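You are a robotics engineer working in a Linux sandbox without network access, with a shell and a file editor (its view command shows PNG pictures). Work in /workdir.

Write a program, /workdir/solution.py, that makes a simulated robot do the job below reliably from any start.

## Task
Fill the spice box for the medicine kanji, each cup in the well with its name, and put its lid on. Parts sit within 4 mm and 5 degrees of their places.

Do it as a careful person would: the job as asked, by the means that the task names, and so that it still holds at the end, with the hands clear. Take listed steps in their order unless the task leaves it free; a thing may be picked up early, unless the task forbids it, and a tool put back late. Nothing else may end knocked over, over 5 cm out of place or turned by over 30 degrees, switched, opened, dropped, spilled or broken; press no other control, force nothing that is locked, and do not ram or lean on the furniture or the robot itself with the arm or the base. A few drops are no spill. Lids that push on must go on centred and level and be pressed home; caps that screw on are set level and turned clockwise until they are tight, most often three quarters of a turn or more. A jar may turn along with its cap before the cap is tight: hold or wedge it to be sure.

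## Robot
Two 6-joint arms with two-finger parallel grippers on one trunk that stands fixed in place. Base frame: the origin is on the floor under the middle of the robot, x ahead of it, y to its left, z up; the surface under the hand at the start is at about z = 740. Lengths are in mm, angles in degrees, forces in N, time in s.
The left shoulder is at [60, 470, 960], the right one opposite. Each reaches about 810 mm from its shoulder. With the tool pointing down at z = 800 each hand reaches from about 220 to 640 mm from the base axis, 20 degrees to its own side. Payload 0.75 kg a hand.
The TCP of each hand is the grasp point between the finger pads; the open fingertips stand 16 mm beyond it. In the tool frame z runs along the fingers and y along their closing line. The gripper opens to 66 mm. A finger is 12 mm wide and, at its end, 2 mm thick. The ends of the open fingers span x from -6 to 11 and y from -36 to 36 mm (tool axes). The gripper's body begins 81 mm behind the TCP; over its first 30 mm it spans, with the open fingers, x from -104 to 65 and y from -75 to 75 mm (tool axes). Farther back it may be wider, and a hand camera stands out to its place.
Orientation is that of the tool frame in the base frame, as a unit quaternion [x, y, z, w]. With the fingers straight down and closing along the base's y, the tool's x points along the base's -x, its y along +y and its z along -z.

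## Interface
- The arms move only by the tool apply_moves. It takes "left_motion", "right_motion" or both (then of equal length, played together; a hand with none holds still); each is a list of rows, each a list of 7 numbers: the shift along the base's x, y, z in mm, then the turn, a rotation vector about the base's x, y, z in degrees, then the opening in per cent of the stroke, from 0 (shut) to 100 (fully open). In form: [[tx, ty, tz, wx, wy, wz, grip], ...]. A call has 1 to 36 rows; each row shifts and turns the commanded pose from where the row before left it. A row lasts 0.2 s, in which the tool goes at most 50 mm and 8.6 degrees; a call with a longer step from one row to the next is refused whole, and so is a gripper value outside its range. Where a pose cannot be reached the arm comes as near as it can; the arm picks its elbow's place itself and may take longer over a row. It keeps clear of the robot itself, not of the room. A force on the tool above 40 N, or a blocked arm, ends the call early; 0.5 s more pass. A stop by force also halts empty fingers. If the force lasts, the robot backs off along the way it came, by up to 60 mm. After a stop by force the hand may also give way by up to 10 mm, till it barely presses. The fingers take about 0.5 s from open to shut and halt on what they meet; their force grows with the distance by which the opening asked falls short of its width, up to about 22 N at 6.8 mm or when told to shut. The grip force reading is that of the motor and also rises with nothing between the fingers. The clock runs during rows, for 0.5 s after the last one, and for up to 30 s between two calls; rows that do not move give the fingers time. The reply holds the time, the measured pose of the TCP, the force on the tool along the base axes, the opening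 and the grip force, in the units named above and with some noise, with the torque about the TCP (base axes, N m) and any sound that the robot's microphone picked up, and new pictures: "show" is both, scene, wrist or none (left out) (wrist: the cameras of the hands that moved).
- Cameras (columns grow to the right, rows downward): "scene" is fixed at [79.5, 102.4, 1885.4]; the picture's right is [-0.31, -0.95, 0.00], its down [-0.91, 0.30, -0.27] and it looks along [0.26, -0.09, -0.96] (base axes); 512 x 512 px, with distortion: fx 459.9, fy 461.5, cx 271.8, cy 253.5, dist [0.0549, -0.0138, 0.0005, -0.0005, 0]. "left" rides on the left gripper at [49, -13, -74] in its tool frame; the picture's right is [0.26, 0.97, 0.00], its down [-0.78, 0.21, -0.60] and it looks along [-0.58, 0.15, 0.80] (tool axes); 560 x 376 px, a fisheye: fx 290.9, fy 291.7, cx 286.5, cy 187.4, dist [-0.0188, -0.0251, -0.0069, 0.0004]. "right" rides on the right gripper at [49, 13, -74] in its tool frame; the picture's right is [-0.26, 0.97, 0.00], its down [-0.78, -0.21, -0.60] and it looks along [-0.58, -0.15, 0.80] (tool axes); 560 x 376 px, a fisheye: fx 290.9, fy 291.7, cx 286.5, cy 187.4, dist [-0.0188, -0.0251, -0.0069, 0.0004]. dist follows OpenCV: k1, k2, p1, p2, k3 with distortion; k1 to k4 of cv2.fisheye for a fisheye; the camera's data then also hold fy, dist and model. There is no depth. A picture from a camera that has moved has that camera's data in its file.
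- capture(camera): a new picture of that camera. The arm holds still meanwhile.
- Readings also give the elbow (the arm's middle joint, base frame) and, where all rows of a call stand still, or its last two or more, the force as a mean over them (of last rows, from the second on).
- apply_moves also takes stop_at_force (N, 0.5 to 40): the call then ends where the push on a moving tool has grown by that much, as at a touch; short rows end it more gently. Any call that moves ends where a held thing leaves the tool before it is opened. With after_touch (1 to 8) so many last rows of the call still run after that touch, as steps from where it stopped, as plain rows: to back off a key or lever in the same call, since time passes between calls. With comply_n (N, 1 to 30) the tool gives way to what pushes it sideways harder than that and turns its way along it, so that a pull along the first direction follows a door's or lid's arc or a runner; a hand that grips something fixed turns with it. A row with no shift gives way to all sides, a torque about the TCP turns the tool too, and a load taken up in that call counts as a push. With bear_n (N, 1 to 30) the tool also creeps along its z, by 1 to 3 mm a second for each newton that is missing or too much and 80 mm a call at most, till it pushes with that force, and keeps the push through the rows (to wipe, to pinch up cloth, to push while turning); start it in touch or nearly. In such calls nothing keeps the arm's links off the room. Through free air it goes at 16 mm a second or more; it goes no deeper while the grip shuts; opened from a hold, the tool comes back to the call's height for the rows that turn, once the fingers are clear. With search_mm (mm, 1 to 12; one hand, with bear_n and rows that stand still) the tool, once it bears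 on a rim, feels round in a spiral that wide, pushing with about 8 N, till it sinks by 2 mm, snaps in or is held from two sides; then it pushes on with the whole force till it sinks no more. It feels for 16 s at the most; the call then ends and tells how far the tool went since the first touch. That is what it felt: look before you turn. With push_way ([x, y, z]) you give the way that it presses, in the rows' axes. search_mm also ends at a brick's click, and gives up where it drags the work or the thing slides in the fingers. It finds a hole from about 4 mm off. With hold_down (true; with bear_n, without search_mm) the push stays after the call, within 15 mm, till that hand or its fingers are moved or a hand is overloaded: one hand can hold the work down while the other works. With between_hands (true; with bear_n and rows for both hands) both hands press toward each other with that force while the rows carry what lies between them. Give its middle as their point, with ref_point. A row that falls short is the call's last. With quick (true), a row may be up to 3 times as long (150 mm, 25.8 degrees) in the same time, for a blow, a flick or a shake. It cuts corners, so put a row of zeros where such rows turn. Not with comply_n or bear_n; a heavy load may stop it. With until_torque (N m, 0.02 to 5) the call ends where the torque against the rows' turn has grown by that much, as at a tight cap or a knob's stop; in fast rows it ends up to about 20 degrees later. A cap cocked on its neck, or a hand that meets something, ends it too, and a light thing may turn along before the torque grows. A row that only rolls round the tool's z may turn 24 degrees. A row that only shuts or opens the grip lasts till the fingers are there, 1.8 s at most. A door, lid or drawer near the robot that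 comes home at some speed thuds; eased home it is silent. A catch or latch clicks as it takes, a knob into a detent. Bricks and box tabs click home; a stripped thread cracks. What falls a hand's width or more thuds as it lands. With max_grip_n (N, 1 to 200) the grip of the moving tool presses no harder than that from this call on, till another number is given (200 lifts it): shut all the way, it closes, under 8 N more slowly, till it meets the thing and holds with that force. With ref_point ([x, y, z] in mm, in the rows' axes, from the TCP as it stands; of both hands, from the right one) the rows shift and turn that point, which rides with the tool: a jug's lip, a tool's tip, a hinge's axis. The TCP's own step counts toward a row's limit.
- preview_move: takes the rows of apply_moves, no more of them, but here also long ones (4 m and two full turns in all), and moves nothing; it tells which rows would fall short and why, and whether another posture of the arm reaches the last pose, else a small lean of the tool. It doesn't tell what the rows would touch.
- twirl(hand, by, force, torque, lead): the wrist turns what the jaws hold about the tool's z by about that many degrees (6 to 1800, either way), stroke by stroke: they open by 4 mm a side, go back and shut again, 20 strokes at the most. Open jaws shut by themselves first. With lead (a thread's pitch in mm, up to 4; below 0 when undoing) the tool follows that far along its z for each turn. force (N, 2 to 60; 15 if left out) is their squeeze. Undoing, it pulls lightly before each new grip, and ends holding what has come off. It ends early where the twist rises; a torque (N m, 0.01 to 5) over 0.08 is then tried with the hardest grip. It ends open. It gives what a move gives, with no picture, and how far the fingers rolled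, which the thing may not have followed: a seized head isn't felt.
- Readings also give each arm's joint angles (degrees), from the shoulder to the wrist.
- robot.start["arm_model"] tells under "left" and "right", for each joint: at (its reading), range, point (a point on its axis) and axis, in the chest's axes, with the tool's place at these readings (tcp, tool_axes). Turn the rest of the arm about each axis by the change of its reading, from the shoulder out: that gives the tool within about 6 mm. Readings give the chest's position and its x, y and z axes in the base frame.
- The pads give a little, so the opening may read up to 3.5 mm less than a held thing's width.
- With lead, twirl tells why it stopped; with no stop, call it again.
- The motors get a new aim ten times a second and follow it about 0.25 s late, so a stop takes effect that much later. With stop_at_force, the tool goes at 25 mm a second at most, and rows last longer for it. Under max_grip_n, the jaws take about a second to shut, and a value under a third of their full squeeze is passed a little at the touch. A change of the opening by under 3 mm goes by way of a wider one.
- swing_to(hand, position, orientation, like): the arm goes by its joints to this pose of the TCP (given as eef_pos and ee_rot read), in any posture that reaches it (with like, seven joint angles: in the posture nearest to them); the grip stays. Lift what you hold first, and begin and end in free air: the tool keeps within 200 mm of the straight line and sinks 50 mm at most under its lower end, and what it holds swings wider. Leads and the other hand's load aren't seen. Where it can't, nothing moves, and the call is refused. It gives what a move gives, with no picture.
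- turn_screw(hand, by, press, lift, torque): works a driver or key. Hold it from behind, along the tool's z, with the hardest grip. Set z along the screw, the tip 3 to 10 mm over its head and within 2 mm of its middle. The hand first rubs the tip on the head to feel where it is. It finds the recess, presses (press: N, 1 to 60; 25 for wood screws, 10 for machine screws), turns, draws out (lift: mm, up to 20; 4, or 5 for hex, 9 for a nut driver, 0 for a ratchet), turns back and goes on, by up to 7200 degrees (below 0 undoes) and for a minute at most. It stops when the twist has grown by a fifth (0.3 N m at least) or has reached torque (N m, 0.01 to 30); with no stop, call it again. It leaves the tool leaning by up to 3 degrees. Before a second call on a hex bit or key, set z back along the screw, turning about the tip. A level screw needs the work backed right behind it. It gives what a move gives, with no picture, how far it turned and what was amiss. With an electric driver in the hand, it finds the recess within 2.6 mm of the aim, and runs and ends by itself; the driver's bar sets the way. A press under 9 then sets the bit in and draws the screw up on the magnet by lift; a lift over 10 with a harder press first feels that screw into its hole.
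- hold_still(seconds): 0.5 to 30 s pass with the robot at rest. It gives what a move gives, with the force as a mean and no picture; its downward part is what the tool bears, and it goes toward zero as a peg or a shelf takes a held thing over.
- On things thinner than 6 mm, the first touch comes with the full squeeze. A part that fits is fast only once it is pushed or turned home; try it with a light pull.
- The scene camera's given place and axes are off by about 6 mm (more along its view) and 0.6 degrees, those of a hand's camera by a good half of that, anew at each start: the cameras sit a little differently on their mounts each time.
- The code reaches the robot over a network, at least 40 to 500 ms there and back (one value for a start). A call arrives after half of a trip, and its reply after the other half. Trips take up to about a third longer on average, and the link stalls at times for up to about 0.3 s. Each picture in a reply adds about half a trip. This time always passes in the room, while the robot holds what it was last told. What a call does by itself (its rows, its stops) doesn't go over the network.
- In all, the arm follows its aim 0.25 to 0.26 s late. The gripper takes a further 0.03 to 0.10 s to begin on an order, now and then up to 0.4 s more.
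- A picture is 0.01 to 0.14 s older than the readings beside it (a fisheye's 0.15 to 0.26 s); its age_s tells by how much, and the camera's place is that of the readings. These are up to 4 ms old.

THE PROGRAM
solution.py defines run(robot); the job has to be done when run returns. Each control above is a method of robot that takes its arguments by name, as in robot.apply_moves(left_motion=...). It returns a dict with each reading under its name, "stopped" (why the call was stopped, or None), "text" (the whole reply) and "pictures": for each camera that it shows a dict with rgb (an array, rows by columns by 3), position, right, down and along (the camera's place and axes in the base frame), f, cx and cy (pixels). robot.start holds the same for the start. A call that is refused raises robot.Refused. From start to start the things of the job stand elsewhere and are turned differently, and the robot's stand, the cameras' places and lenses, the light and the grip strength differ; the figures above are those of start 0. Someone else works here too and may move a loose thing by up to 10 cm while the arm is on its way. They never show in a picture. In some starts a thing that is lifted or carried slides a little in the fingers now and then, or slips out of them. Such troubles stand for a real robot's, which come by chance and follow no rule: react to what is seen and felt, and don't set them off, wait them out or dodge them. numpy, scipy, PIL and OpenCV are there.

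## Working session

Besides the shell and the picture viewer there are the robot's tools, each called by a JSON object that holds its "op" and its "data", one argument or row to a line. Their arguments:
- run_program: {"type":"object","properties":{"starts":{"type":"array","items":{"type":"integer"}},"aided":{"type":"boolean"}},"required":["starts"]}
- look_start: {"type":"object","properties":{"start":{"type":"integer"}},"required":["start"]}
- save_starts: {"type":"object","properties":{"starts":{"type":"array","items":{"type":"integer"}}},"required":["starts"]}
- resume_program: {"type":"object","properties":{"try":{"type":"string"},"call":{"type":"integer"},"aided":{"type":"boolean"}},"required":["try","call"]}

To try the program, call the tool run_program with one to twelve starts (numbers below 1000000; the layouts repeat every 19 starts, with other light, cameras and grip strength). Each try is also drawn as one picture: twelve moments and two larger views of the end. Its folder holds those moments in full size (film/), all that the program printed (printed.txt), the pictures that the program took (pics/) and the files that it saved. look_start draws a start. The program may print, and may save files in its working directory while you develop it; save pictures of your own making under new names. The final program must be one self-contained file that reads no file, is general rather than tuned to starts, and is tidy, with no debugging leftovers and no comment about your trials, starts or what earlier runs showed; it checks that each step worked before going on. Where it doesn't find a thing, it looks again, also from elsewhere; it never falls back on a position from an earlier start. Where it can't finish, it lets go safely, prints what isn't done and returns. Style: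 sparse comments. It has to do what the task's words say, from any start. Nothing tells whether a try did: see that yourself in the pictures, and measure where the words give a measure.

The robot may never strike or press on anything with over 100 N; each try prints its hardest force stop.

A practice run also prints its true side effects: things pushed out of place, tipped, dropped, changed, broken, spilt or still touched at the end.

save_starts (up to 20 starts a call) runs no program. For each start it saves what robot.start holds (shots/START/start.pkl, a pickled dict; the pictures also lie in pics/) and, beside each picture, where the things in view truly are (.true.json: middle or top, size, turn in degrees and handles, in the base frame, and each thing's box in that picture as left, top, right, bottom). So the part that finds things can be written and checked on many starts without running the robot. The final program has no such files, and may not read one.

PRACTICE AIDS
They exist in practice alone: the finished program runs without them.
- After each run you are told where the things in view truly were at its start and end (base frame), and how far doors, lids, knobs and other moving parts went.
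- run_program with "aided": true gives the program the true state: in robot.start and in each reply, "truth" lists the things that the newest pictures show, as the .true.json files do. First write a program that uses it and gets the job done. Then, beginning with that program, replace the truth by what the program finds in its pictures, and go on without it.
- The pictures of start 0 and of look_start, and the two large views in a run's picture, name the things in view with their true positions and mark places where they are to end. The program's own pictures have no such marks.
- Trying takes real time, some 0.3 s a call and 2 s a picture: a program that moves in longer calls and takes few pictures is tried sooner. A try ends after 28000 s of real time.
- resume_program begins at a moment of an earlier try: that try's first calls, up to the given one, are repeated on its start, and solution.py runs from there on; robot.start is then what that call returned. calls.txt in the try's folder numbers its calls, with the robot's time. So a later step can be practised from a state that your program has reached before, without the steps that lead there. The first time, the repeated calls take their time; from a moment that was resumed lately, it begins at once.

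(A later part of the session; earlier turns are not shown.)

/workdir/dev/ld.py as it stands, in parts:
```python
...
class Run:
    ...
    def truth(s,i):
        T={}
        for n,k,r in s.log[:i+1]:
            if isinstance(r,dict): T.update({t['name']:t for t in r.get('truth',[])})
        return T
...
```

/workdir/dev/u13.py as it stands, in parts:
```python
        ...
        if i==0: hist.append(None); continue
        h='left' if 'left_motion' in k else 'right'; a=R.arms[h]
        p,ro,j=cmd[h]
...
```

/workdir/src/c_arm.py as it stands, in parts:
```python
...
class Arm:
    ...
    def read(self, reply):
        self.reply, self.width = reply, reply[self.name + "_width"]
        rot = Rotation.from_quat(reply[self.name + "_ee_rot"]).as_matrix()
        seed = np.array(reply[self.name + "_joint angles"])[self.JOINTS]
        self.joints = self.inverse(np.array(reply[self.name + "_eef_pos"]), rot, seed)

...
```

```bash
cd /workdir; cat src/e_job.py
```

```text
# ---------------------------------------------------------------- the job

PINCH = np.array([2.5, 0.0, 9.0])
PINCH_DEPTH = 16.0


class Job:
    def __init__(self, robot):
        self.left, self.right = self.arms = Arm(robot, "left"), Arm(robot, "right")
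        self.box, self.box_rot = np.array([420.0, -80.0, BOX_TOP]), np.eye(3)
        self.cups, self.filled, self.flat = {}, {}, None
        self.active = self.right

    def use(self, arm):
        """Get the other arm out of this one's way."""
        for other in self.arms:
            if other is not arm and not other.parked:
                other.move(*other.route(np.array([320.0, 380.0 * other.side, 980.0]), hand_rot(-20 * other.side, 0)))
                other.parked = True
        arm.parked, self.active = False, arm

    def well(self, index):
        return self.box + self.box_rot @ WELLS[index]

    # The box, and the arms' calibration on it

    def glimpse_box(self, arm):
        for swing in (0, -22, 22):
            view = arm.look(*arm.route(*arm.swung(arm.viewpoint(self.box, 0, -5, 320), swing)))
            score, pos, _ = search_box(view, self.box, 200, pitches=(-4, -2, 0, 2, 4))
            note('glimpse', arm=arm.name, score=score, pos=pos)
            if score > 0.45:
                return at_height(pos, BOX_TOP), Shot(arm.reply["pictures"][arm.name], arm.joints, arm.width)
        raise Trouble("the box was not found")

    def study_box(self, arm):
        """Calibrate an arm on several pictures of the box. Returns the box's pose and the views."""
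        self.use(arm)
        for _ in range(3):
            near, first = self.glimpse_box(arm)
            middle = arm.viewpoint(near, 0, 5, 270, 17)
            poses = [arm.swung(middle, 12), arm.viewpoint(near, 30, 5, 230), arm.viewpoint(near, 0, 25, 210),
                     arm.viewpoint(near, -30, 10, 230), arm.swung(middle, -12)]
            shots, sightings = [first], []
            for pose in poses:
                shots.append(arm.shoot(*arm.route(*pose)))
                note('cal', arm=arm.name)
            if not arm.find_mount(shots):
                continue
            for shot in shots:
                view = arm.view(shot)
                _, pos, rot = search_box(view, near, 30, pitches=(0,) if sightings else (-4, -2, 0, 2, 4))
                fit = view.fit(box_edges, pos, rot, [15] * 3 + [6] * 3, (10, 8, 6, 4, 3, 2, 2), 100)
                print('cal', arm.name, round(fit.quality, 2), fit.pos)
                if fit.quality > 0.6:
                    sightings.append(arm.sighting(shot, fit))
                    near, rot, worst = arm.calibrate(sightings)
                    found = near, rot
            if len(sightings) >= 5:
                print('cal', arm.offsets, worst, arm.mount_shift)
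            if len(sightings) >= 5 and worst < 5:
                return *found, shots
            arm.offsets = np.zeros(6)
        raise Trouble(f"the {arm.name} arm could not be calibrated on the box")

    def set_up(self):
        """Calibrate both arms, bring them into one frame, and read which well is which."""
        self.box, rot, right_shots = self.study_box(self.right)
        seen, _, left_shots = self.study_box(self.left)
        sweeps = np.radians([np.cross(UP, self.box - self.right.shoulder), -np.cross(UP, seen - self.left.shoulder)])
        angles = np.linalg.solve(sweeps[:, :2].T, (seen - self.box)[:2])
        for arm, angle in zip((self.right, self.left), angles):
            arm.offsets[0] += angle * arm.axes[0, 2]
        self.box, rot = self.right.swung((self.box, rot), angles[0])
        matches = np.zeros(6)
        self.table_views = [self.right.view(shot) for shot in right_shots]
        for view in self.table_views + [self.left.view(shot) for shot in left_shots]:
            fit = view.fit(box_edges, self.box, rot, [5] * 3 + [2] * 3, least=100)
            if fit.quality > 0.6:
                matches += [label_match(view, fit.pos, fit.rot @ turn(UP * 60 * k)) for k in range(6)]
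        self.box_rot = rot @ turn(UP * 60 * matches.argmax())
        print('box', self.box, heading(self.box_rot[:, 0]), angles, matches)
        for arm in self.arms:
            note('calibrated', arm=arm.name, offsets=arm.offsets, mount_shift=arm.mount_shift, mount_rot=arm.mount_rot,
                 box=self.box, yaw=heading(self.box_rot[:, 0]))

    def track_box(self, view, half=0):
        """Correct the box's pose; where it is not as expected, search within half of there."""
        def fit_from(pos, rot, spread):
            return view.fit(lambda eye: box_edges(eye, self.filled), pos, rot, spread, (10, 7, 5, 3, 2, 2), 60)

        fit = fit_from(at_height(self.box, BOX_TOP), level(self.box_rot), [3, 3, 2.5, 0.5, 0.5, 0.7])
        if half and fit.quality < 0.6:
            yaws = heading(self.box_rot[:, 0]) + np.arange(-27, 28, 3)
            other = fit_from(*search_box(view, self.box, half, yaws, self.filled)[1:], [5, 5, 3, 0.5, 0.5, 3])
            print('  box searched %.2f %.2f' % (fit.quality, other.quality))
            fit = other if other.quality > fit.quality + 0.05 else fit
        print('  box q %.2f' % fit.quality, fit.pos - self.box, turned(fit.rot @ level(self.box_rot).T), np.sqrt(np.diag(fit.cov))[:3])
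        note('box', fit=tuple(fit), filled=self.filled, arm=self.active.name)
        if fit.quality > 0.5:
            self.box, self.box_rot = fit.pos, fit.rot
        return fit.quality > 0.5

    # The cups

    def survey(self):
        arm, views = self.left, []
        self.use(arm)
        for bearing, radius in ((-42, 470), (-15, 470), (5, 290), (-25, 270), (-55, 290)):
            pos = at_height(arm.shoulder + turn(UP * bearing) @ [radius, 0, 0], TABLE + 250)
            views.append(arm.look(*arm.route(pos, hand_rot(bearing, -12))))
            note('survey', arm=arm.name)
        tops, costs, scores = map(np.array, zip(*spot_cups(views, self.box)))
        names = [name for name in SPICES if name not in ORDER[:len(self.filled)]]
        match, arm.cast_costs = name_cups(costs, scores, names, arm.cast_costs)
        self.cups = {name: tops[index] for name, index in match.items()}
        print('cups', {name: (tops[index][:2].round().tolist(), round(float(scores[index]), 2)) for name, index in match.items()})
        self.flat = flat_places(views + self.table_views, self.cups.values())
        self.front = min([self.box[0] - BOX_R + CUP_R] + [top[0] for top in self.cups.values()])

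    def facing(self, arm, point, lean, others):
        """The hand's turn at a cup's place that leaves the fingers most room; None if it is out of reach."""
        swings = np.arange(-40, 41, 5)
        rots = [hand_rot(arm.bearing(point) + swing, lean) for swing in swings]
        fingers = point + np.array([[42 * rot[:, 1], -42 * rot[:, 1]] for rot in rots])
        gaps = norm((fingers[:, :, None] - np.reshape(others, (-1, 3)))[..., :2]) - CUP_R
        costs = np.clip(16 - gaps, 0, None).sum((1, 2)) + (swings / 15) ** 2
        return next((rots[i] for i in costs.argsort() if arm.reaches(point, rots[i])), None)

    def plan(self, name, goal, arms):
        """An arm that can take this cup to goal at one lean, and the hand's turn at both ends."""
        others = [top for other, top in self.cups.items() if other != name] + [self.well(i) for i in self.filled]
        for lean in (12, 15, 8, 18, 4, 21, 0, 24, 27):
            for arm in arms:
                rots = [self.facing(arm, at_height(point, CUP_TOP), lean, others) for point in (self.cups[name], goal)]
                if all(rot is not None for rot in rots):
                    print('  plan', arm.name, lean)
                    return arm, *rots
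        return None

    def relay_place(self, name):
        """A free flat place that both arms reach."""
        places, room = self.flat
        margin = np.minimum(room - 4, norm((places - self.box)[:, :2]) - BOX_R - CUP_R - 15)
        for other, top in self.cups.items():
            if other != name:
                margin = np.minimum(margin, norm((places - top)[:, :2]) - 2 * CUP_R - 17)
        far = np.max([norm((places - arm.shoulder)[:, :2]) for arm in self.arms], 0)
        bad = (margin < 0) | (far > 665) | (places[:, 0] < max(270, self.front - 25))
        merit = np.minimum(margin, 15) - 0.1 * np.maximum(far - 590, 0) - 1000 * bad
        if merit.max() < -100:
            raise Trouble("there is no free place to hand a cup over")
        return places[merit.argmax()]

    def see_cup(self, arm, name, view, half):
        fit = search_cup(view, self.cups[name], half)
        costs = spice_costs(view, fit.pos)
        costs = None if costs is None else (costs + arm.cast_costs[:, None]).min(0)
        print('  cup q %.2f' % fit.quality, fit.pos - self.cups[name], fit.pos[2].round(1), turned(fit.rot), None if costs is None else (costs[list(SPICES).index(name)].round(1), costs.min().round(1)))
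        note('cup', arm=arm.name, name=name, fit=tuple(fit))
        if fit.quality < 0.5 or abs(fit.pos[2] - CUP_TOP) > 12 or costs is None \
                or costs[list(SPICES).index(name)] > min(costs.min() + 5, 25):
            del self.cups[name]
            raise Trouble(f"the {name} cup is not where it was")
        self.cups[name] = fit.pos
        return fit.pos

    def pick(self, arm, name, rot):
        """Take a cup by its top; returns its pose in the hand."""
        self.use(arm)
        pos = self.cups[name] - rot @ (arm.camera + 150 * turn([0, -24, 0])[:, 2])
        top = self.see_cup(arm, name, arm.look(*arm.route(pos, rot)), 30)
        goal = top - PINCH_DEPTH * UP - rot @ PINCH
        top = self.see_cup(arm, name, arm.look((arm.above(goal, 55), rot), (arm.above(goal, 37), rot), step=20), 8)
        goal = top - PINCH_DEPTH * UP - rot @ PINCH
        arm.come_down(goal, rot, (26, 10, 0))
        print('  grasp', arm.pos - goal)
        if norm(arm.pos - goal) > 4:
            raise Trouble(f"the hand did not get round the {name} cup")
        arm.set_grip(0)
        note('grasped', arm=arm.name, name=name, top=top)
        print('  width', arm.width, arm.pos - goal)
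        del self.cups[name]
        if not 42 < arm.width < 53:
            raise Trouble(f"the {name} cup was not gripped")
        return (top - arm.pos) @ arm.rot * [1, 0, 1], arm.rot.T

    def see_held(self, arm, view, held):
        def fit_from(slide, tip):
            rot = turn(tip * arm.rot[:, 1]) @ arm.rot @ held[1]
            pos = arm.pos + arm.rot @ held[0] - slide * UP + PINCH_DEPTH * (rot - arm.rot @ held[1])[:, 2]
            return view.fit(cup_edges, pos, rot, [2, 2, 3, 2, 2, 0.1], (10, 7, 5, 3, 2, 2), 100)

        fit = fit_from(0, 0)
        if fit.quality < 0.7:
            fit = max([fit_from(slide, tip) for slide in (0, 5, 10, 15) for tip in (-20, -10, 0, 10, 20)],
                      key=lambda option: option.quality)
            print('  held searched')
        now = (fit.pos - arm.pos) @ arm.rot, arm.rot.T @ fit.rot
        print('  held q %.2f' % fit.quality, now[0], now[0] - held[0], turned(now[1] @ held[1].T), arm.width)
        note('held', arm=arm.name, fit=tuple(fit), before=held)
        if fit.quality < 0.5:
            raise Trouble("the cup does not sit well in the hand")
        view.hide(cylinder(fit.pos, CUP_R + 1, CUP_H, fit.rot))
        return now

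    def upright(self, rot, held):
        """The hand's turn near rot that keeps what it holds level."""
        tilt = np.degrees(np.cross(rot @ held[1] @ UP, UP))
        return turn(tilt) @ rot if norm(tilt) > 2.5 else rot

    def let_go(self, arm):
        arm.set_grip(2 * CUP_R + 8)
        arm.move((arm.pos + 35 * UP, arm.rot), step=10, still=0)
        arm.grip = 100.0

    def set_down(self, arm, name, held, place, rot):
        goal = place - rot @ (held[0] - held[1] @ UP * CUP_H)
        held = self.see_held(arm, arm.look(*arm.route(at_height(goal, CLEAR), rot)), held)
        rot = self.upright(rot, held)
        goal = place - rot @ (held[0] - held[1] @ UP * CUP_H)
        arm.come_down(goal, rot, (25, 8))
        arm.move((goal - 6 * UP, rot), step=4)
        print('  set down', arm.pos - goal)
        self.cups[name] = at_height(arm.pos + arm.rot @ held[0], place[2] + CUP_H)
        self.let_go(arm)

    def insert(self, arm, index, held, rot):
        def hand_at(depth):
            return self.well(index) - depth * UP - rot @ (held[0] - held[1] @ UP * CUP_H)

        def depth():
            return (hand_at(0) - arm.pos)[2]

        aside = at_height(hand_at(0), CLEAR) - unit(at_height(rot[:, 2] - rot[:, 0], 0)) * (110 * norm(rot[:2, 2]) + 5)
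        view = arm.look(*arm.route(*arm.swung((aside, rot), 7.5 * arm.side)))
        held = self.see_held(arm, view, held)
        if not self.track_box(view, 110):
            raise Trouble("the box is not where it was")
        for _ in range(4):
            rot = self.upright(rot, held)
            view = arm.look((arm.above(hand_at(-2), 43), rot), (arm.above(hand_at(-2), 25), rot), step=20)
            held = self.see_held(arm, view, held)
            self.track_box(view)
            note('hover', arm=arm.name, index=index, box=self.box, rot=self.box_rot)
            arm.come_down(hand_at(-2), rot, (14, 6, 0))
            B = turn(UP * arm.bearing(arm.pos))
            print('  entry', (arm.pos - hand_at(-2)) @ B, turned(arm.rot @ rot.T))
            note('entry', arm=arm.name, index=index)
            arm.move((hand_at(9), rot), step=4)
            print('  depth', (arm.pos - hand_at(0)) @ B, arm.reply[arm.name + '_contact_force'])
            if depth() < 5:
                ring = circle(hand_at(depth()), 2.0, 8)[:, :3]
                arm.move(*[(pos, rot) for pos in ring], (hand_at(depth()), rot))
                print('  wiggled', (arm.pos - hand_at(0)) @ B, arm.reply[arm.name + '_contact_force'])
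            if depth() >= 5:
                break
            arm.move((arm.pos + 45 * UP, rot), step=10)
        else:
            raise Trouble("the cup did not go into its well")
        room = hand_at(0)[2] - 20.5 - self.well(index)[2]
        arm.move((hand_at(min(room, WELL_DEPTH + 2)), rot), step=4)
        print('  bottom', room.round(1), (arm.pos - hand_at(0)) @ B, arm.reply[arm.name + '_contact_force'])
        self.let_go(arm)
        view = arm.look(*arm.route(*arm.viewpoint(self.well(index), 0, 5, 190)))
        self.filled[index] = WELLS[index] + SEATED * UP
        self.track_box(view, 110)
        fit = view.fit(rim_edges, self.well(index) + SEATED * UP, np.eye(3), [2, 2, 2, 1, 1, 0.1], (5, 3, 2, 2))
        off = (fit.pos - self.box) @ self.box_rot - self.filled[index]
        print('  seated q %.2f' % fit.quality, off, turned(fit.rot))
        note('seated', arm=arm.name, index=index, fit=tuple(fit))
        if fit.quality < 0.55 or norm(off[:2]) > 3.5 or off[2] > 5:
            del self.filled[index]
            raise Trouble("the cup does not sit in its well")
        self.filled[index] = self.filled[index] + at_height(off, 0)

    def recover(self):
        arm = self.active
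        if arm.grip == 0 and arm.width > 20:
            raise RuntimeError('still holding')
        arm.set_grip(OPEN)
        arm.move((at_height(arm.pos, max(arm.pos[2], CLEAR)), arm.rot))

    def fill(self, index):
        name = ORDER[index]
        for _ in range(5):
            try:
                print(name)
                if name not in self.cups:
                    self.survey()
                if name not in self.cups:
                    break
                plan = self.plan(name, self.well(index), self.arms)
                if plan:
                    arm, start, end = plan
                    return self.insert(arm, index, self.pick(arm, name, start), end)
                place = self.relay_place(name)
                print('  relay', place)
                arm, start, end = self.plan(name, place, self.arms)
                self.set_down(arm, name, self.pick(arm, name, start), place, end)
            except Trouble as trouble:
                print(trouble)
                note('trouble', text=str(trouble), name=name)
                self.recover()
        raise Trouble(f"the {name} cup is not in its well")

    # The lid

    def find_lid(self):
        arm = self.right
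        for bearing, radius in ((12, 310), (-15, 310), (35, 330)):
            pos = at_height(arm.shoulder + turn(UP * bearing) @ [radius, 0, 0], TABLE + 280)
            view = arm.look(*arm.route(pos, hand_rot(bearing, -10)))
            view.hide(cylinder(self.box, BOX_R, 40))
            fit = search_lid(view, at_height(arm.shoulder + turn(UP * bearing) @ [400, 0, 0], TABLE), 230)
            print('  lid found q %.2f' % fit.quality, fit.pos)
            note('lid', arm='right', fit=tuple(fit))
            if fit.quality > 0.55:
                return fit.pos
        raise Trouble("the lid was not found")

    def see_lid(self, view, near, half):
        fit = search_lid(view, near, half)
        print('  lid q %.2f' % fit.quality, fit.pos - near, fit.pos[2].round(1), turned(fit.rot))
        note('lid', arm='right', fit=tuple(fit))
        if fit.quality < 0.5:
            raise Trouble("the lid is not where it was")
        return fit

    def cover(self):
        arm = self.right
        self.use(arm)
        self.track_box(arm.look(*arm.route(*arm.viewpoint(self.box, 0, 5, 220))), 110)
        lid = at_height(self.find_lid(), TABLE)
        rot = hand_rot(arm.bearing(lid), 5)
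        lid = at_height(self.see_lid(arm.look(*arm.route(*arm.viewpoint(lid + KNOB, 0, 5, 200))), lid, 110).pos, TABLE)
        grip = np.array([2.5, 0, 2.0])
        goal = lid + KNOB - rot @ grip
        lid = self.see_lid(arm.look((arm.above(goal, 80), rot), (arm.above(goal, 55), rot), step=20), lid, 20).pos
        goal = at_height(lid, np.clip(lid[2], TABLE - 2, TABLE + 3)) + KNOB - rot @ grip
        arm.come_down(goal, rot, (30, 12, 0))
        print('  grasp', arm.pos - goal)
        arm.set_grip(0)
        print('  width', arm.width, arm.pos - goal)
        if not 22 < arm.width < 32:
            raise Trouble("the lid's knob was not gripped")
        held = (at_height(lid, TABLE) - arm.pos) @ arm.rot * [1, 0, 1], arm.rot.T
        arm.look()
        note('lidheld', arm='right', held=held)
        lift = (at_height(arm.pos, arm.pos[2] + 92), rot)
        rot = hand_rot(arm.bearing(self.box), 5)
        goal = self.box - rot @ held[0]
        arm.look(lift, (arm.above(goal, 52), rot), (arm.above(goal, 40), rot), step=25)
        note('lidheld', arm='right', held=held)
        arm.come_down(goal, rot, (28, 12, 3))
        print('  entry', arm.pos - goal)
        arm.move((goal - 16 * UP, rot), step=4)
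        print('  down', arm.pos - goal, arm.reply['right_contact_force'])
        arm.drive([], still=6, bear_n=10, push_way=[0, 0, -1])
        print('  pressed', arm.pos - goal, arm.reply['right_contact_force'])
        arm.set_grip(OPEN)
        arm.move((arm.pos + 50 * UP, rot))
        self.see_lid(arm.look(arm.viewpoint(self.box + 40 * UP, 0, 5, 230)), self.box - STEP_H * UP, 20)


def run(robot):
    np.set_printoptions(precision=1, suppress=True, linewidth=200)
    job = Job(robot)
    job.set_up()
    for index in range(7):
        job.fill(index)
    job.cover()
    job.use(job.left)
    print('done\n')
```

View /workdir/start0/pics/000_scene.png

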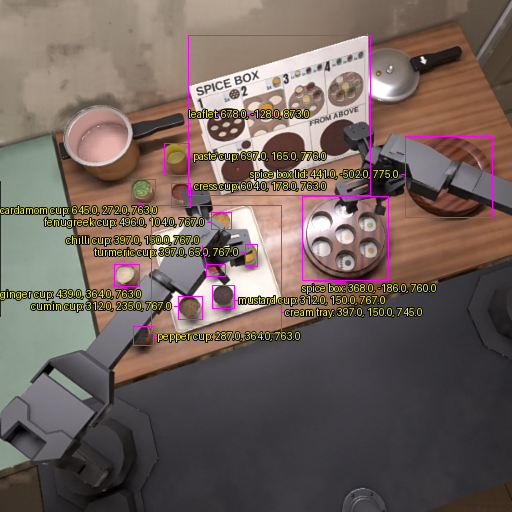

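```bash
cd /workdir; ls; ls runs; ls runs/012_start6 runs/012_start6/film; cat dev/stats.py; cat dev/u14.py; cat dev/mont.py; df -h . | tail -1; cat shots/0/pics/*scene*.true.json | head -c 3500
```

```text
__pycache__
dev
pics
runs
shots
solution.py
src
start0
v
002_start2
003_start2
004_start12
004_start4
004_start6
005_start6
006_start0
006_start5
007_start5
008_start1
008_start10
008_start3
008_start7
008_start8
008_start9
009_start1
009_start10
009_start5
009_start8
011_start7
011_start9
012_start0
012_start1
012_start10
012_start11
012_start2
012_start4
012_start5
012_start6
runs/012_start6:
calls.txt
film
film.png
log.pkl
out.txt
pics
printed.txt
solution.py

runs/012_start6/film:
00_0s.png
01_14s.png
02_29s.png
03_41s.png
04_55s.png
05_67s.png
06_86s.png
07_97s.png
08_110s.png
09_125s.png
10_146s.png
11_160s.png
import sys,re,glob,numpy as np
np.set_printoptions(precision=1,suppress=True,linewidth=200)
L=[l for p in sys.argv[1:] for f in glob.glob(f'runs/{p}*/out.txt') for l in open(f)]
for key in ('cup q','grasp','width','held q','box q','entry','depth','wiggled','bottom','seated q','set down','lid found q','lid q','down','pressed'):
    rows={}
    for l in L:
        if l.strip().startswith(key+' '):
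            v=[float(x) for x in re.findall(r'-?\d+\.?\d*',l.replace('float64',''))]; rows.setdefault(len(v),[]).append(v)
    for n,r in rows.items():
        r=np.array(r); r[:,0]*=100 if key.endswith(' q') else 1
        print(key,len(r)); print('   mean',r.mean(0),' sd',r.std(0)); print('   min',r.min(0),' max',r.max(0))
from ld import *
import glob
rows=[];tiles={}
for d in sorted(glob.glob('runs/012_*')):
    R=Run(d); s=d.split('start')[1]
    for i,k in R.tagged('cup'):
        f=Fit(*k['fit'])
        if f.quality<0.7: continue
        v=R.view(i,k['arm']); dist=norm(v.pos-f.pos)
        T=R.truth(i); name=min((n for n in T if n.endswith(' cup')),key=lambda n:norm((np.array(T[n]['centre'])-f.pos)[:2]))[:-4]
        g=level_grid(f.pos-8*UP,16,0.5); P=sample(v.rgb,v.project(g))
        m=(norm(g-(f.pos-8*UP))<12)
        med=np.median(P[m],0); L=np.log(P[...,1]+10); hp=cv2.GaussianBlur(L,(0,0),1)-cv2.GaussianBlur(L,(0,0),4)
        rows.append((name,dist>130,s,k['arm'],*med,np.median(abs(hp[m]))*100))
        if dist>130: tiles.setdefault(name,[]).append(cv2.resize(sample(v.rgb,v.project(level_grid(f.pos-4*UP,28,0.5))),(110,110))[...,::-1].astype(np.uint8))
for name in ORDER:
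    for far in (True,False):
        r=np.array([x[4:] for x in rows if x[0]==name and x[1]==far]); l=np.log(r[:,:3])
        f=np.c_[l[:,0]-l[:,1],l[:,2]-l[:,1],l[:,1],r[:,3]]
        print(name,far,len(r),np.median(r[:,:3],0),'mean',f.mean(0),'sd',f.std(0),'tex',r[:,3].min().round(1),r[:,3].max().round(1))
n=15
cv2.imwrite('v/a.png',np.vstack([np.hstack((tiles[k]+[tiles[k][0]*0]*n)[:n]) for k in ORDER]))
import sys,cv2,numpy as np
def mont(ims,out,cols=3,scale=1.0,labels=None):
    h=max(i.shape[0] for i in ims); w=max(i.shape[1] for i in ims)
    rows=-(-len(ims)//cols); M=np.zeros((rows*h,cols*w,3),np.uint8)
    for k,i in enumerate(ims):
        i=i.copy()
        if labels: cv2.putText(i,str(labels[k]),(4,16),0,0.5,(0,255,255),1)
        M[k//cols*h:k//cols*h+i.shape[0],k%cols*w:k%cols*w+i.shape[1]]=i
    if scale!=1: M=cv2.resize(M,None,fx=scale,fy=scale,interpolation=cv2.INTER_AREA if scale<1 else cv2.INTER_CUBIC)
    cv2.imwrite(out,M)
if __name__=='__main__':
    out,cols,scale=sys.argv[1],int(sys.argv[2]),float(sys.argv[3]); fs=sys.argv[4:]
    ims=[cv2.imread(f) for f in fs]
    ims=[i[::-1,::-1] if ('left' in f or 'right' in f) else i for i,f in zip(ims,fs)]
    mont(ims,out,cols,scale,[f.split('/')[-1][:-4] for f in fs])
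/dev/vda        252G  2.3G   79G   3% /
{"time_s": 0.0, "things": [{"name": "spice box", "centre": [368.0, -186.0, 760.0], "size": [216.0, 216.0, 40.0], "yaw": -19.0, "tilt": 0, "foot_top_z": [740.0, 780.0], "box": [302, 196, 388, 280]}, {"name": "turmeric cup", "centre": [397.0, 65.0, 767.0], "size": [49.0, 49.0, 46.0], "yaw": -93.0, "tilt": 0, "foot_top_z": [744.0, 790.0], "box": [245, 244, 257, 266]}, {"name": "cumin cup", "centre": [312.0, 235.0, 767.0], "size": [49.0, 49.0, 46.0], "yaw": -100.0, "tilt": 0, "foot_top_z": [744.0, 790.0], "box": [178, 296, 202, 319]}, {"name": "cress cup", "centre": [604.0, 178.0, 763.0], "size": [49.0, 49.0, 46.0], "yaw": -104.0, "tilt": 0, "foot_top_z": [740.0, 786.0], "box": [171, 183, 190, 207]}, {"name": "ginger cup", "centre": [439.0, 364.0, 763.0], "size": [49.0, 49.0, 46.0], "yaw": -151.0, "tilt": 0, "foot_top_z": [740.0, 786.0], "box": [114, 264, 139, 286]}, {"name": "pepper cup", "centre": [287.0, 364.0, 763.0], "size": [49.0, 49.0, 46.0], "yaw": 148.0, "tilt": 0, "foot_top_z": [740.0, 786.0], "box": [133, 326, 153, 345]}, {"name": "fenugreek cup", "centre": [496.0, 104.0, 767.0], "size": [49.0, 49.0, 46.0], "yaw": 29.0, "tilt": 0, "foot_top_z": [744.0, 790.0], "box": [211, 212, 231, 229]}, {"name": "cardamom cup", "centre": [645.0, 272.0, 763.0], "size": [49.0, 49.0, 46.0], "yaw": 6.0, "tilt": 0, "foot_top_z": [740.0, 786.0], "box": [131, 179, 155, 203]}, {"name": "spice box lid", "centre": [441.0, -502.0, 775.0], "size": [216.0, 216.0, 71.0], "yaw": -70.0, "tilt": 0, "foot_top_z": [740.0, 811.0], "box": [405, 136, 492, 217]}, {"name": "mustard cup", "centre": [312.0, 150.0, 767.0], "size": [49.0, 49.0, 46.0], "yaw": -93.0, "tilt": 0, "foot_top_z": [744.0, 790.0], "box": [212, 285, 234, 308]}, {"name": "chilli cup", "centre":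 [397.0, 150.0, 767.0], "size": [49.0, 49.0, 46.0], "yaw": -100.0, "tilt": 0, "foot_top_z": [744.0, 790.0], "box": [206, 264, 225, 276]}, {"name": "cream tray", "centre": [397.0, 150.0, 745.0], "size": [270.0, 270.0, 11.0], "yaw": -90.0, "tilt": 0, "foot_top_z": [740.0, 751.0], "box": [151, 205, 281, 333]}, {"name": "leaflet", "centre": [678.0, -128.0, 873.0], "size": [420.0, 193.0, 265.0], "yaw": -89.0, "tilt": 0, "foot_top_z": [740.0, 1005.0], "box": [188, 35, 370, 195]}, {"name": "paste cup", "centre": [697.0, 165.0, 776.0], "size": [56.0, 56.0, 72.0], "yaw": -90.0, "tilt": 0, "foot_top_z": [740.0, 812.0], "box": [164, 143, 189, 175]}]}
```

```bash
cd /workdir; grep -l "left the tool" runs/*/out.txt runs/*/printed.txt; cat > dev/u15.py <<'E'
from ld import *
import glob
for d in sorted(glob.glob('runs/0[01][0-9]_*')):
    try: R=Run(d)
    except Exception as e: continue
    for i,(n,k,r) in enumerate(R.log):
        if isinstance(r,dict) and r.get('stopped'):
            h='left' if 'left_motion' in k else 'right'
            print(d,i,r['stopped'],'t',R.log[i-1][2]['t'],r['t'],'rows',len(k[h+'_motion']),R.log[i-1][2][h+'_eef_pos'],r[h+'_eef_pos'],r[h+'_width'])
            print('   ',r['text'][:300].replace('\n',' | '))
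            T=R.truth(len(R.log))
            print('   ',[(n,t['centre'],t['tilt']) for n,t in T.items() if t['tilt']>2])
R=Run('runs/012_start6'); a=R.arms['left']; print(a.limits, a.rest, a.axes, a.pivots)
E
cd /workdir; python3 dev/u15.py; ls runs/012_start6/pics | tail -12
```

```text
runs/012_start4/out.txt
runs/012_start6/out.txt
runs/009_start1 43 stopped in row 10 (right hand): the held thing left the tool; the commanded pose is now the measured one t 109.4 112.3 rows 13 [312.0, 117.3, 786.5] [432.3, -47.1, 869.6] 0.0
    t: 112.3 | left_eef_pos: [306.6, 376.8, 1001.3] | left_ee_rot: [0.177, 0.984, -0.013, -0.012] | left_contact_force: [1.7, 0.1, 1.0] | left_torque: [-0.03, 0.09, -0.03] | left_width: 65.9 | left_finger_force: 0.0 | left_joint angles: [19.4, -16.1, 0.0, 118.4, 1.7, 78.8, -1.3] | left_elbow: [35.2, 477.6, 1268.7] | righ
    [('ginger cup', [333.0, 82.0, 771.0], 13)]
runs/012_start4 178 stopped in row 9 (left hand): the held thing left the tool; the commanded pose is now the measured one t 357.7 360.1 rows 14 [292.2, 306.3, 783.9] [345.3, 215.4, 862.7] 0.2
    t: 360.1 | left_eef_pos: [345.3, 215.4, 862.7] | left_ee_rot: [0.265, 0.962, -0.021, 0.066] | left_contact_force: [4.8, -3.2, -1.7] | left_torque: [0.0, 0.12, -0.02] | left_width: 0.2 | left_finger_force: 21.8 | left_joint angles: [42.4, 11.2, 0.0, 116.2, -1.8, 44.7, 12.8] | left_elbow: [145.0, 388.0, 1242.7] | right
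    []
runs/012_start6 71 stopped in row 12 (left hand): the held thing left the tool; the commanded pose is now the measured one t 142.5 145.6 rows 21 [480.9, 478.4, 780.9] [392.1, 240.3, 865.3] 0.1
    t: 145.6 | left_eef_pos: [392.1, 240.3, 865.3] | left_ee_rot: [0.274, 0.955, -0.009, 0.112] | left_contact_force: [5.6, -1.7, -0.9] | left_torque: [-0.05, 0.13, 0.04] | left_width: 0.1 | left_finger_force: 20.8 | left_joint angles: [36.4, 12.1, 0.0, 114.9, -5.4, 40.6, 8.0] | left_elbow: [159.7, 399.2, 1240.1] | right
    [('cress cup', [369.0, 370.0, 769.0], 90)]
[[-175.  175.]
 [-104.   70.]
 [   2.  178.]
 [-175.  175.]
 [-105.  126.]
 [-175.  175.]] [39.92  4.65 84.86  0.01 91.61 39.68] [[ 0.    0.   -1.  ]
 [ 0.64  0.77  0.  ]
 [ 0.64  0.77  0.  ]
 [-0.77  0.64 -0.01]
 [ 0.64  0.77 -0.  ]
 [ 0.02 -0.01  1.  ]] [[  60.1  470.   911.9]
 [  60.1  470.   959.9]
 [ 124.3  416.3 1254.1]
 [ 277.7  288.  1255.8]
 [ 354.3  223.8 1256.6]
 [ 352.8  225.1 1151.9]]
091_left.json
091_left.png
095_left.json
095_left.png
096_left.json
096_left.png
097_left.json
097_left.png
099_left.json
099_left.png
100_left.json
100_left.png
```

```bash
cd /workdir; P=runs/012_start6/pics; python3 dev/mont.py v/a.png 3 1.0 $P/095_left.png $P/096_left.png $P/097_left.png $P/099_left.png $P/100_left.png $P/091_left.png; tail -22 runs/012_start6/out.txt | cut -c1-250
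```

```text
  box q 0.73 [0.1 0.7 1.3] [-0.3  0.2 -0.1] [0.2 0.2 0.4]
  seated q 0.94 [-2.   0.7  0.8] [-0.2 -0.5 -0. ]
cress
  relay [271. -81. 740.]
  plan left 12
  cup q 0.99 [-0.2  1.7 -1.2] 786.8 [-0.1 -0.1 -0. ] (np.float64(0.7), np.float64(0.7))
  cup q 0.92 [-0.5  0.3  0.2] 787.0 [-0.1 -0.5  0. ] (np.float64(0.6), np.float64(0.6))
  grasp [-0.2  0.5 -0.3]
  width 48.0 [-0.4  0.1 -0.5]
the left arm stopped in row 12 (left hand): the held thing left the tool; the commanded pose is now the measured one
cress
cups {'cumin': ([307.0, 368.0], 0.76), 'cardamom': ([615.0, 338.0], 0.9), 'fenugreek': ([454.0, 352.0], 0.91), 'pepper': ([382.0, 531.0], 0.87), 'chilli': ([389.0, 280.0], 0.95), 'mustard': ([304.0, 284.0], 0.75)}
Traceback (most recent call last):
  File "solution.py", line 1008, in run
    try: _run(_REC)
         ~~~~^^^^^^
  File "solution.py", line 985, in run
    job.fill(index)
    ~~~~~~~~^^^^^^^
  File "solution.py", line 919, in fill
    raise Trouble(f"the {name} cup is not in its well")
<run_path>.Trouble: the cress cup is not in its well
```

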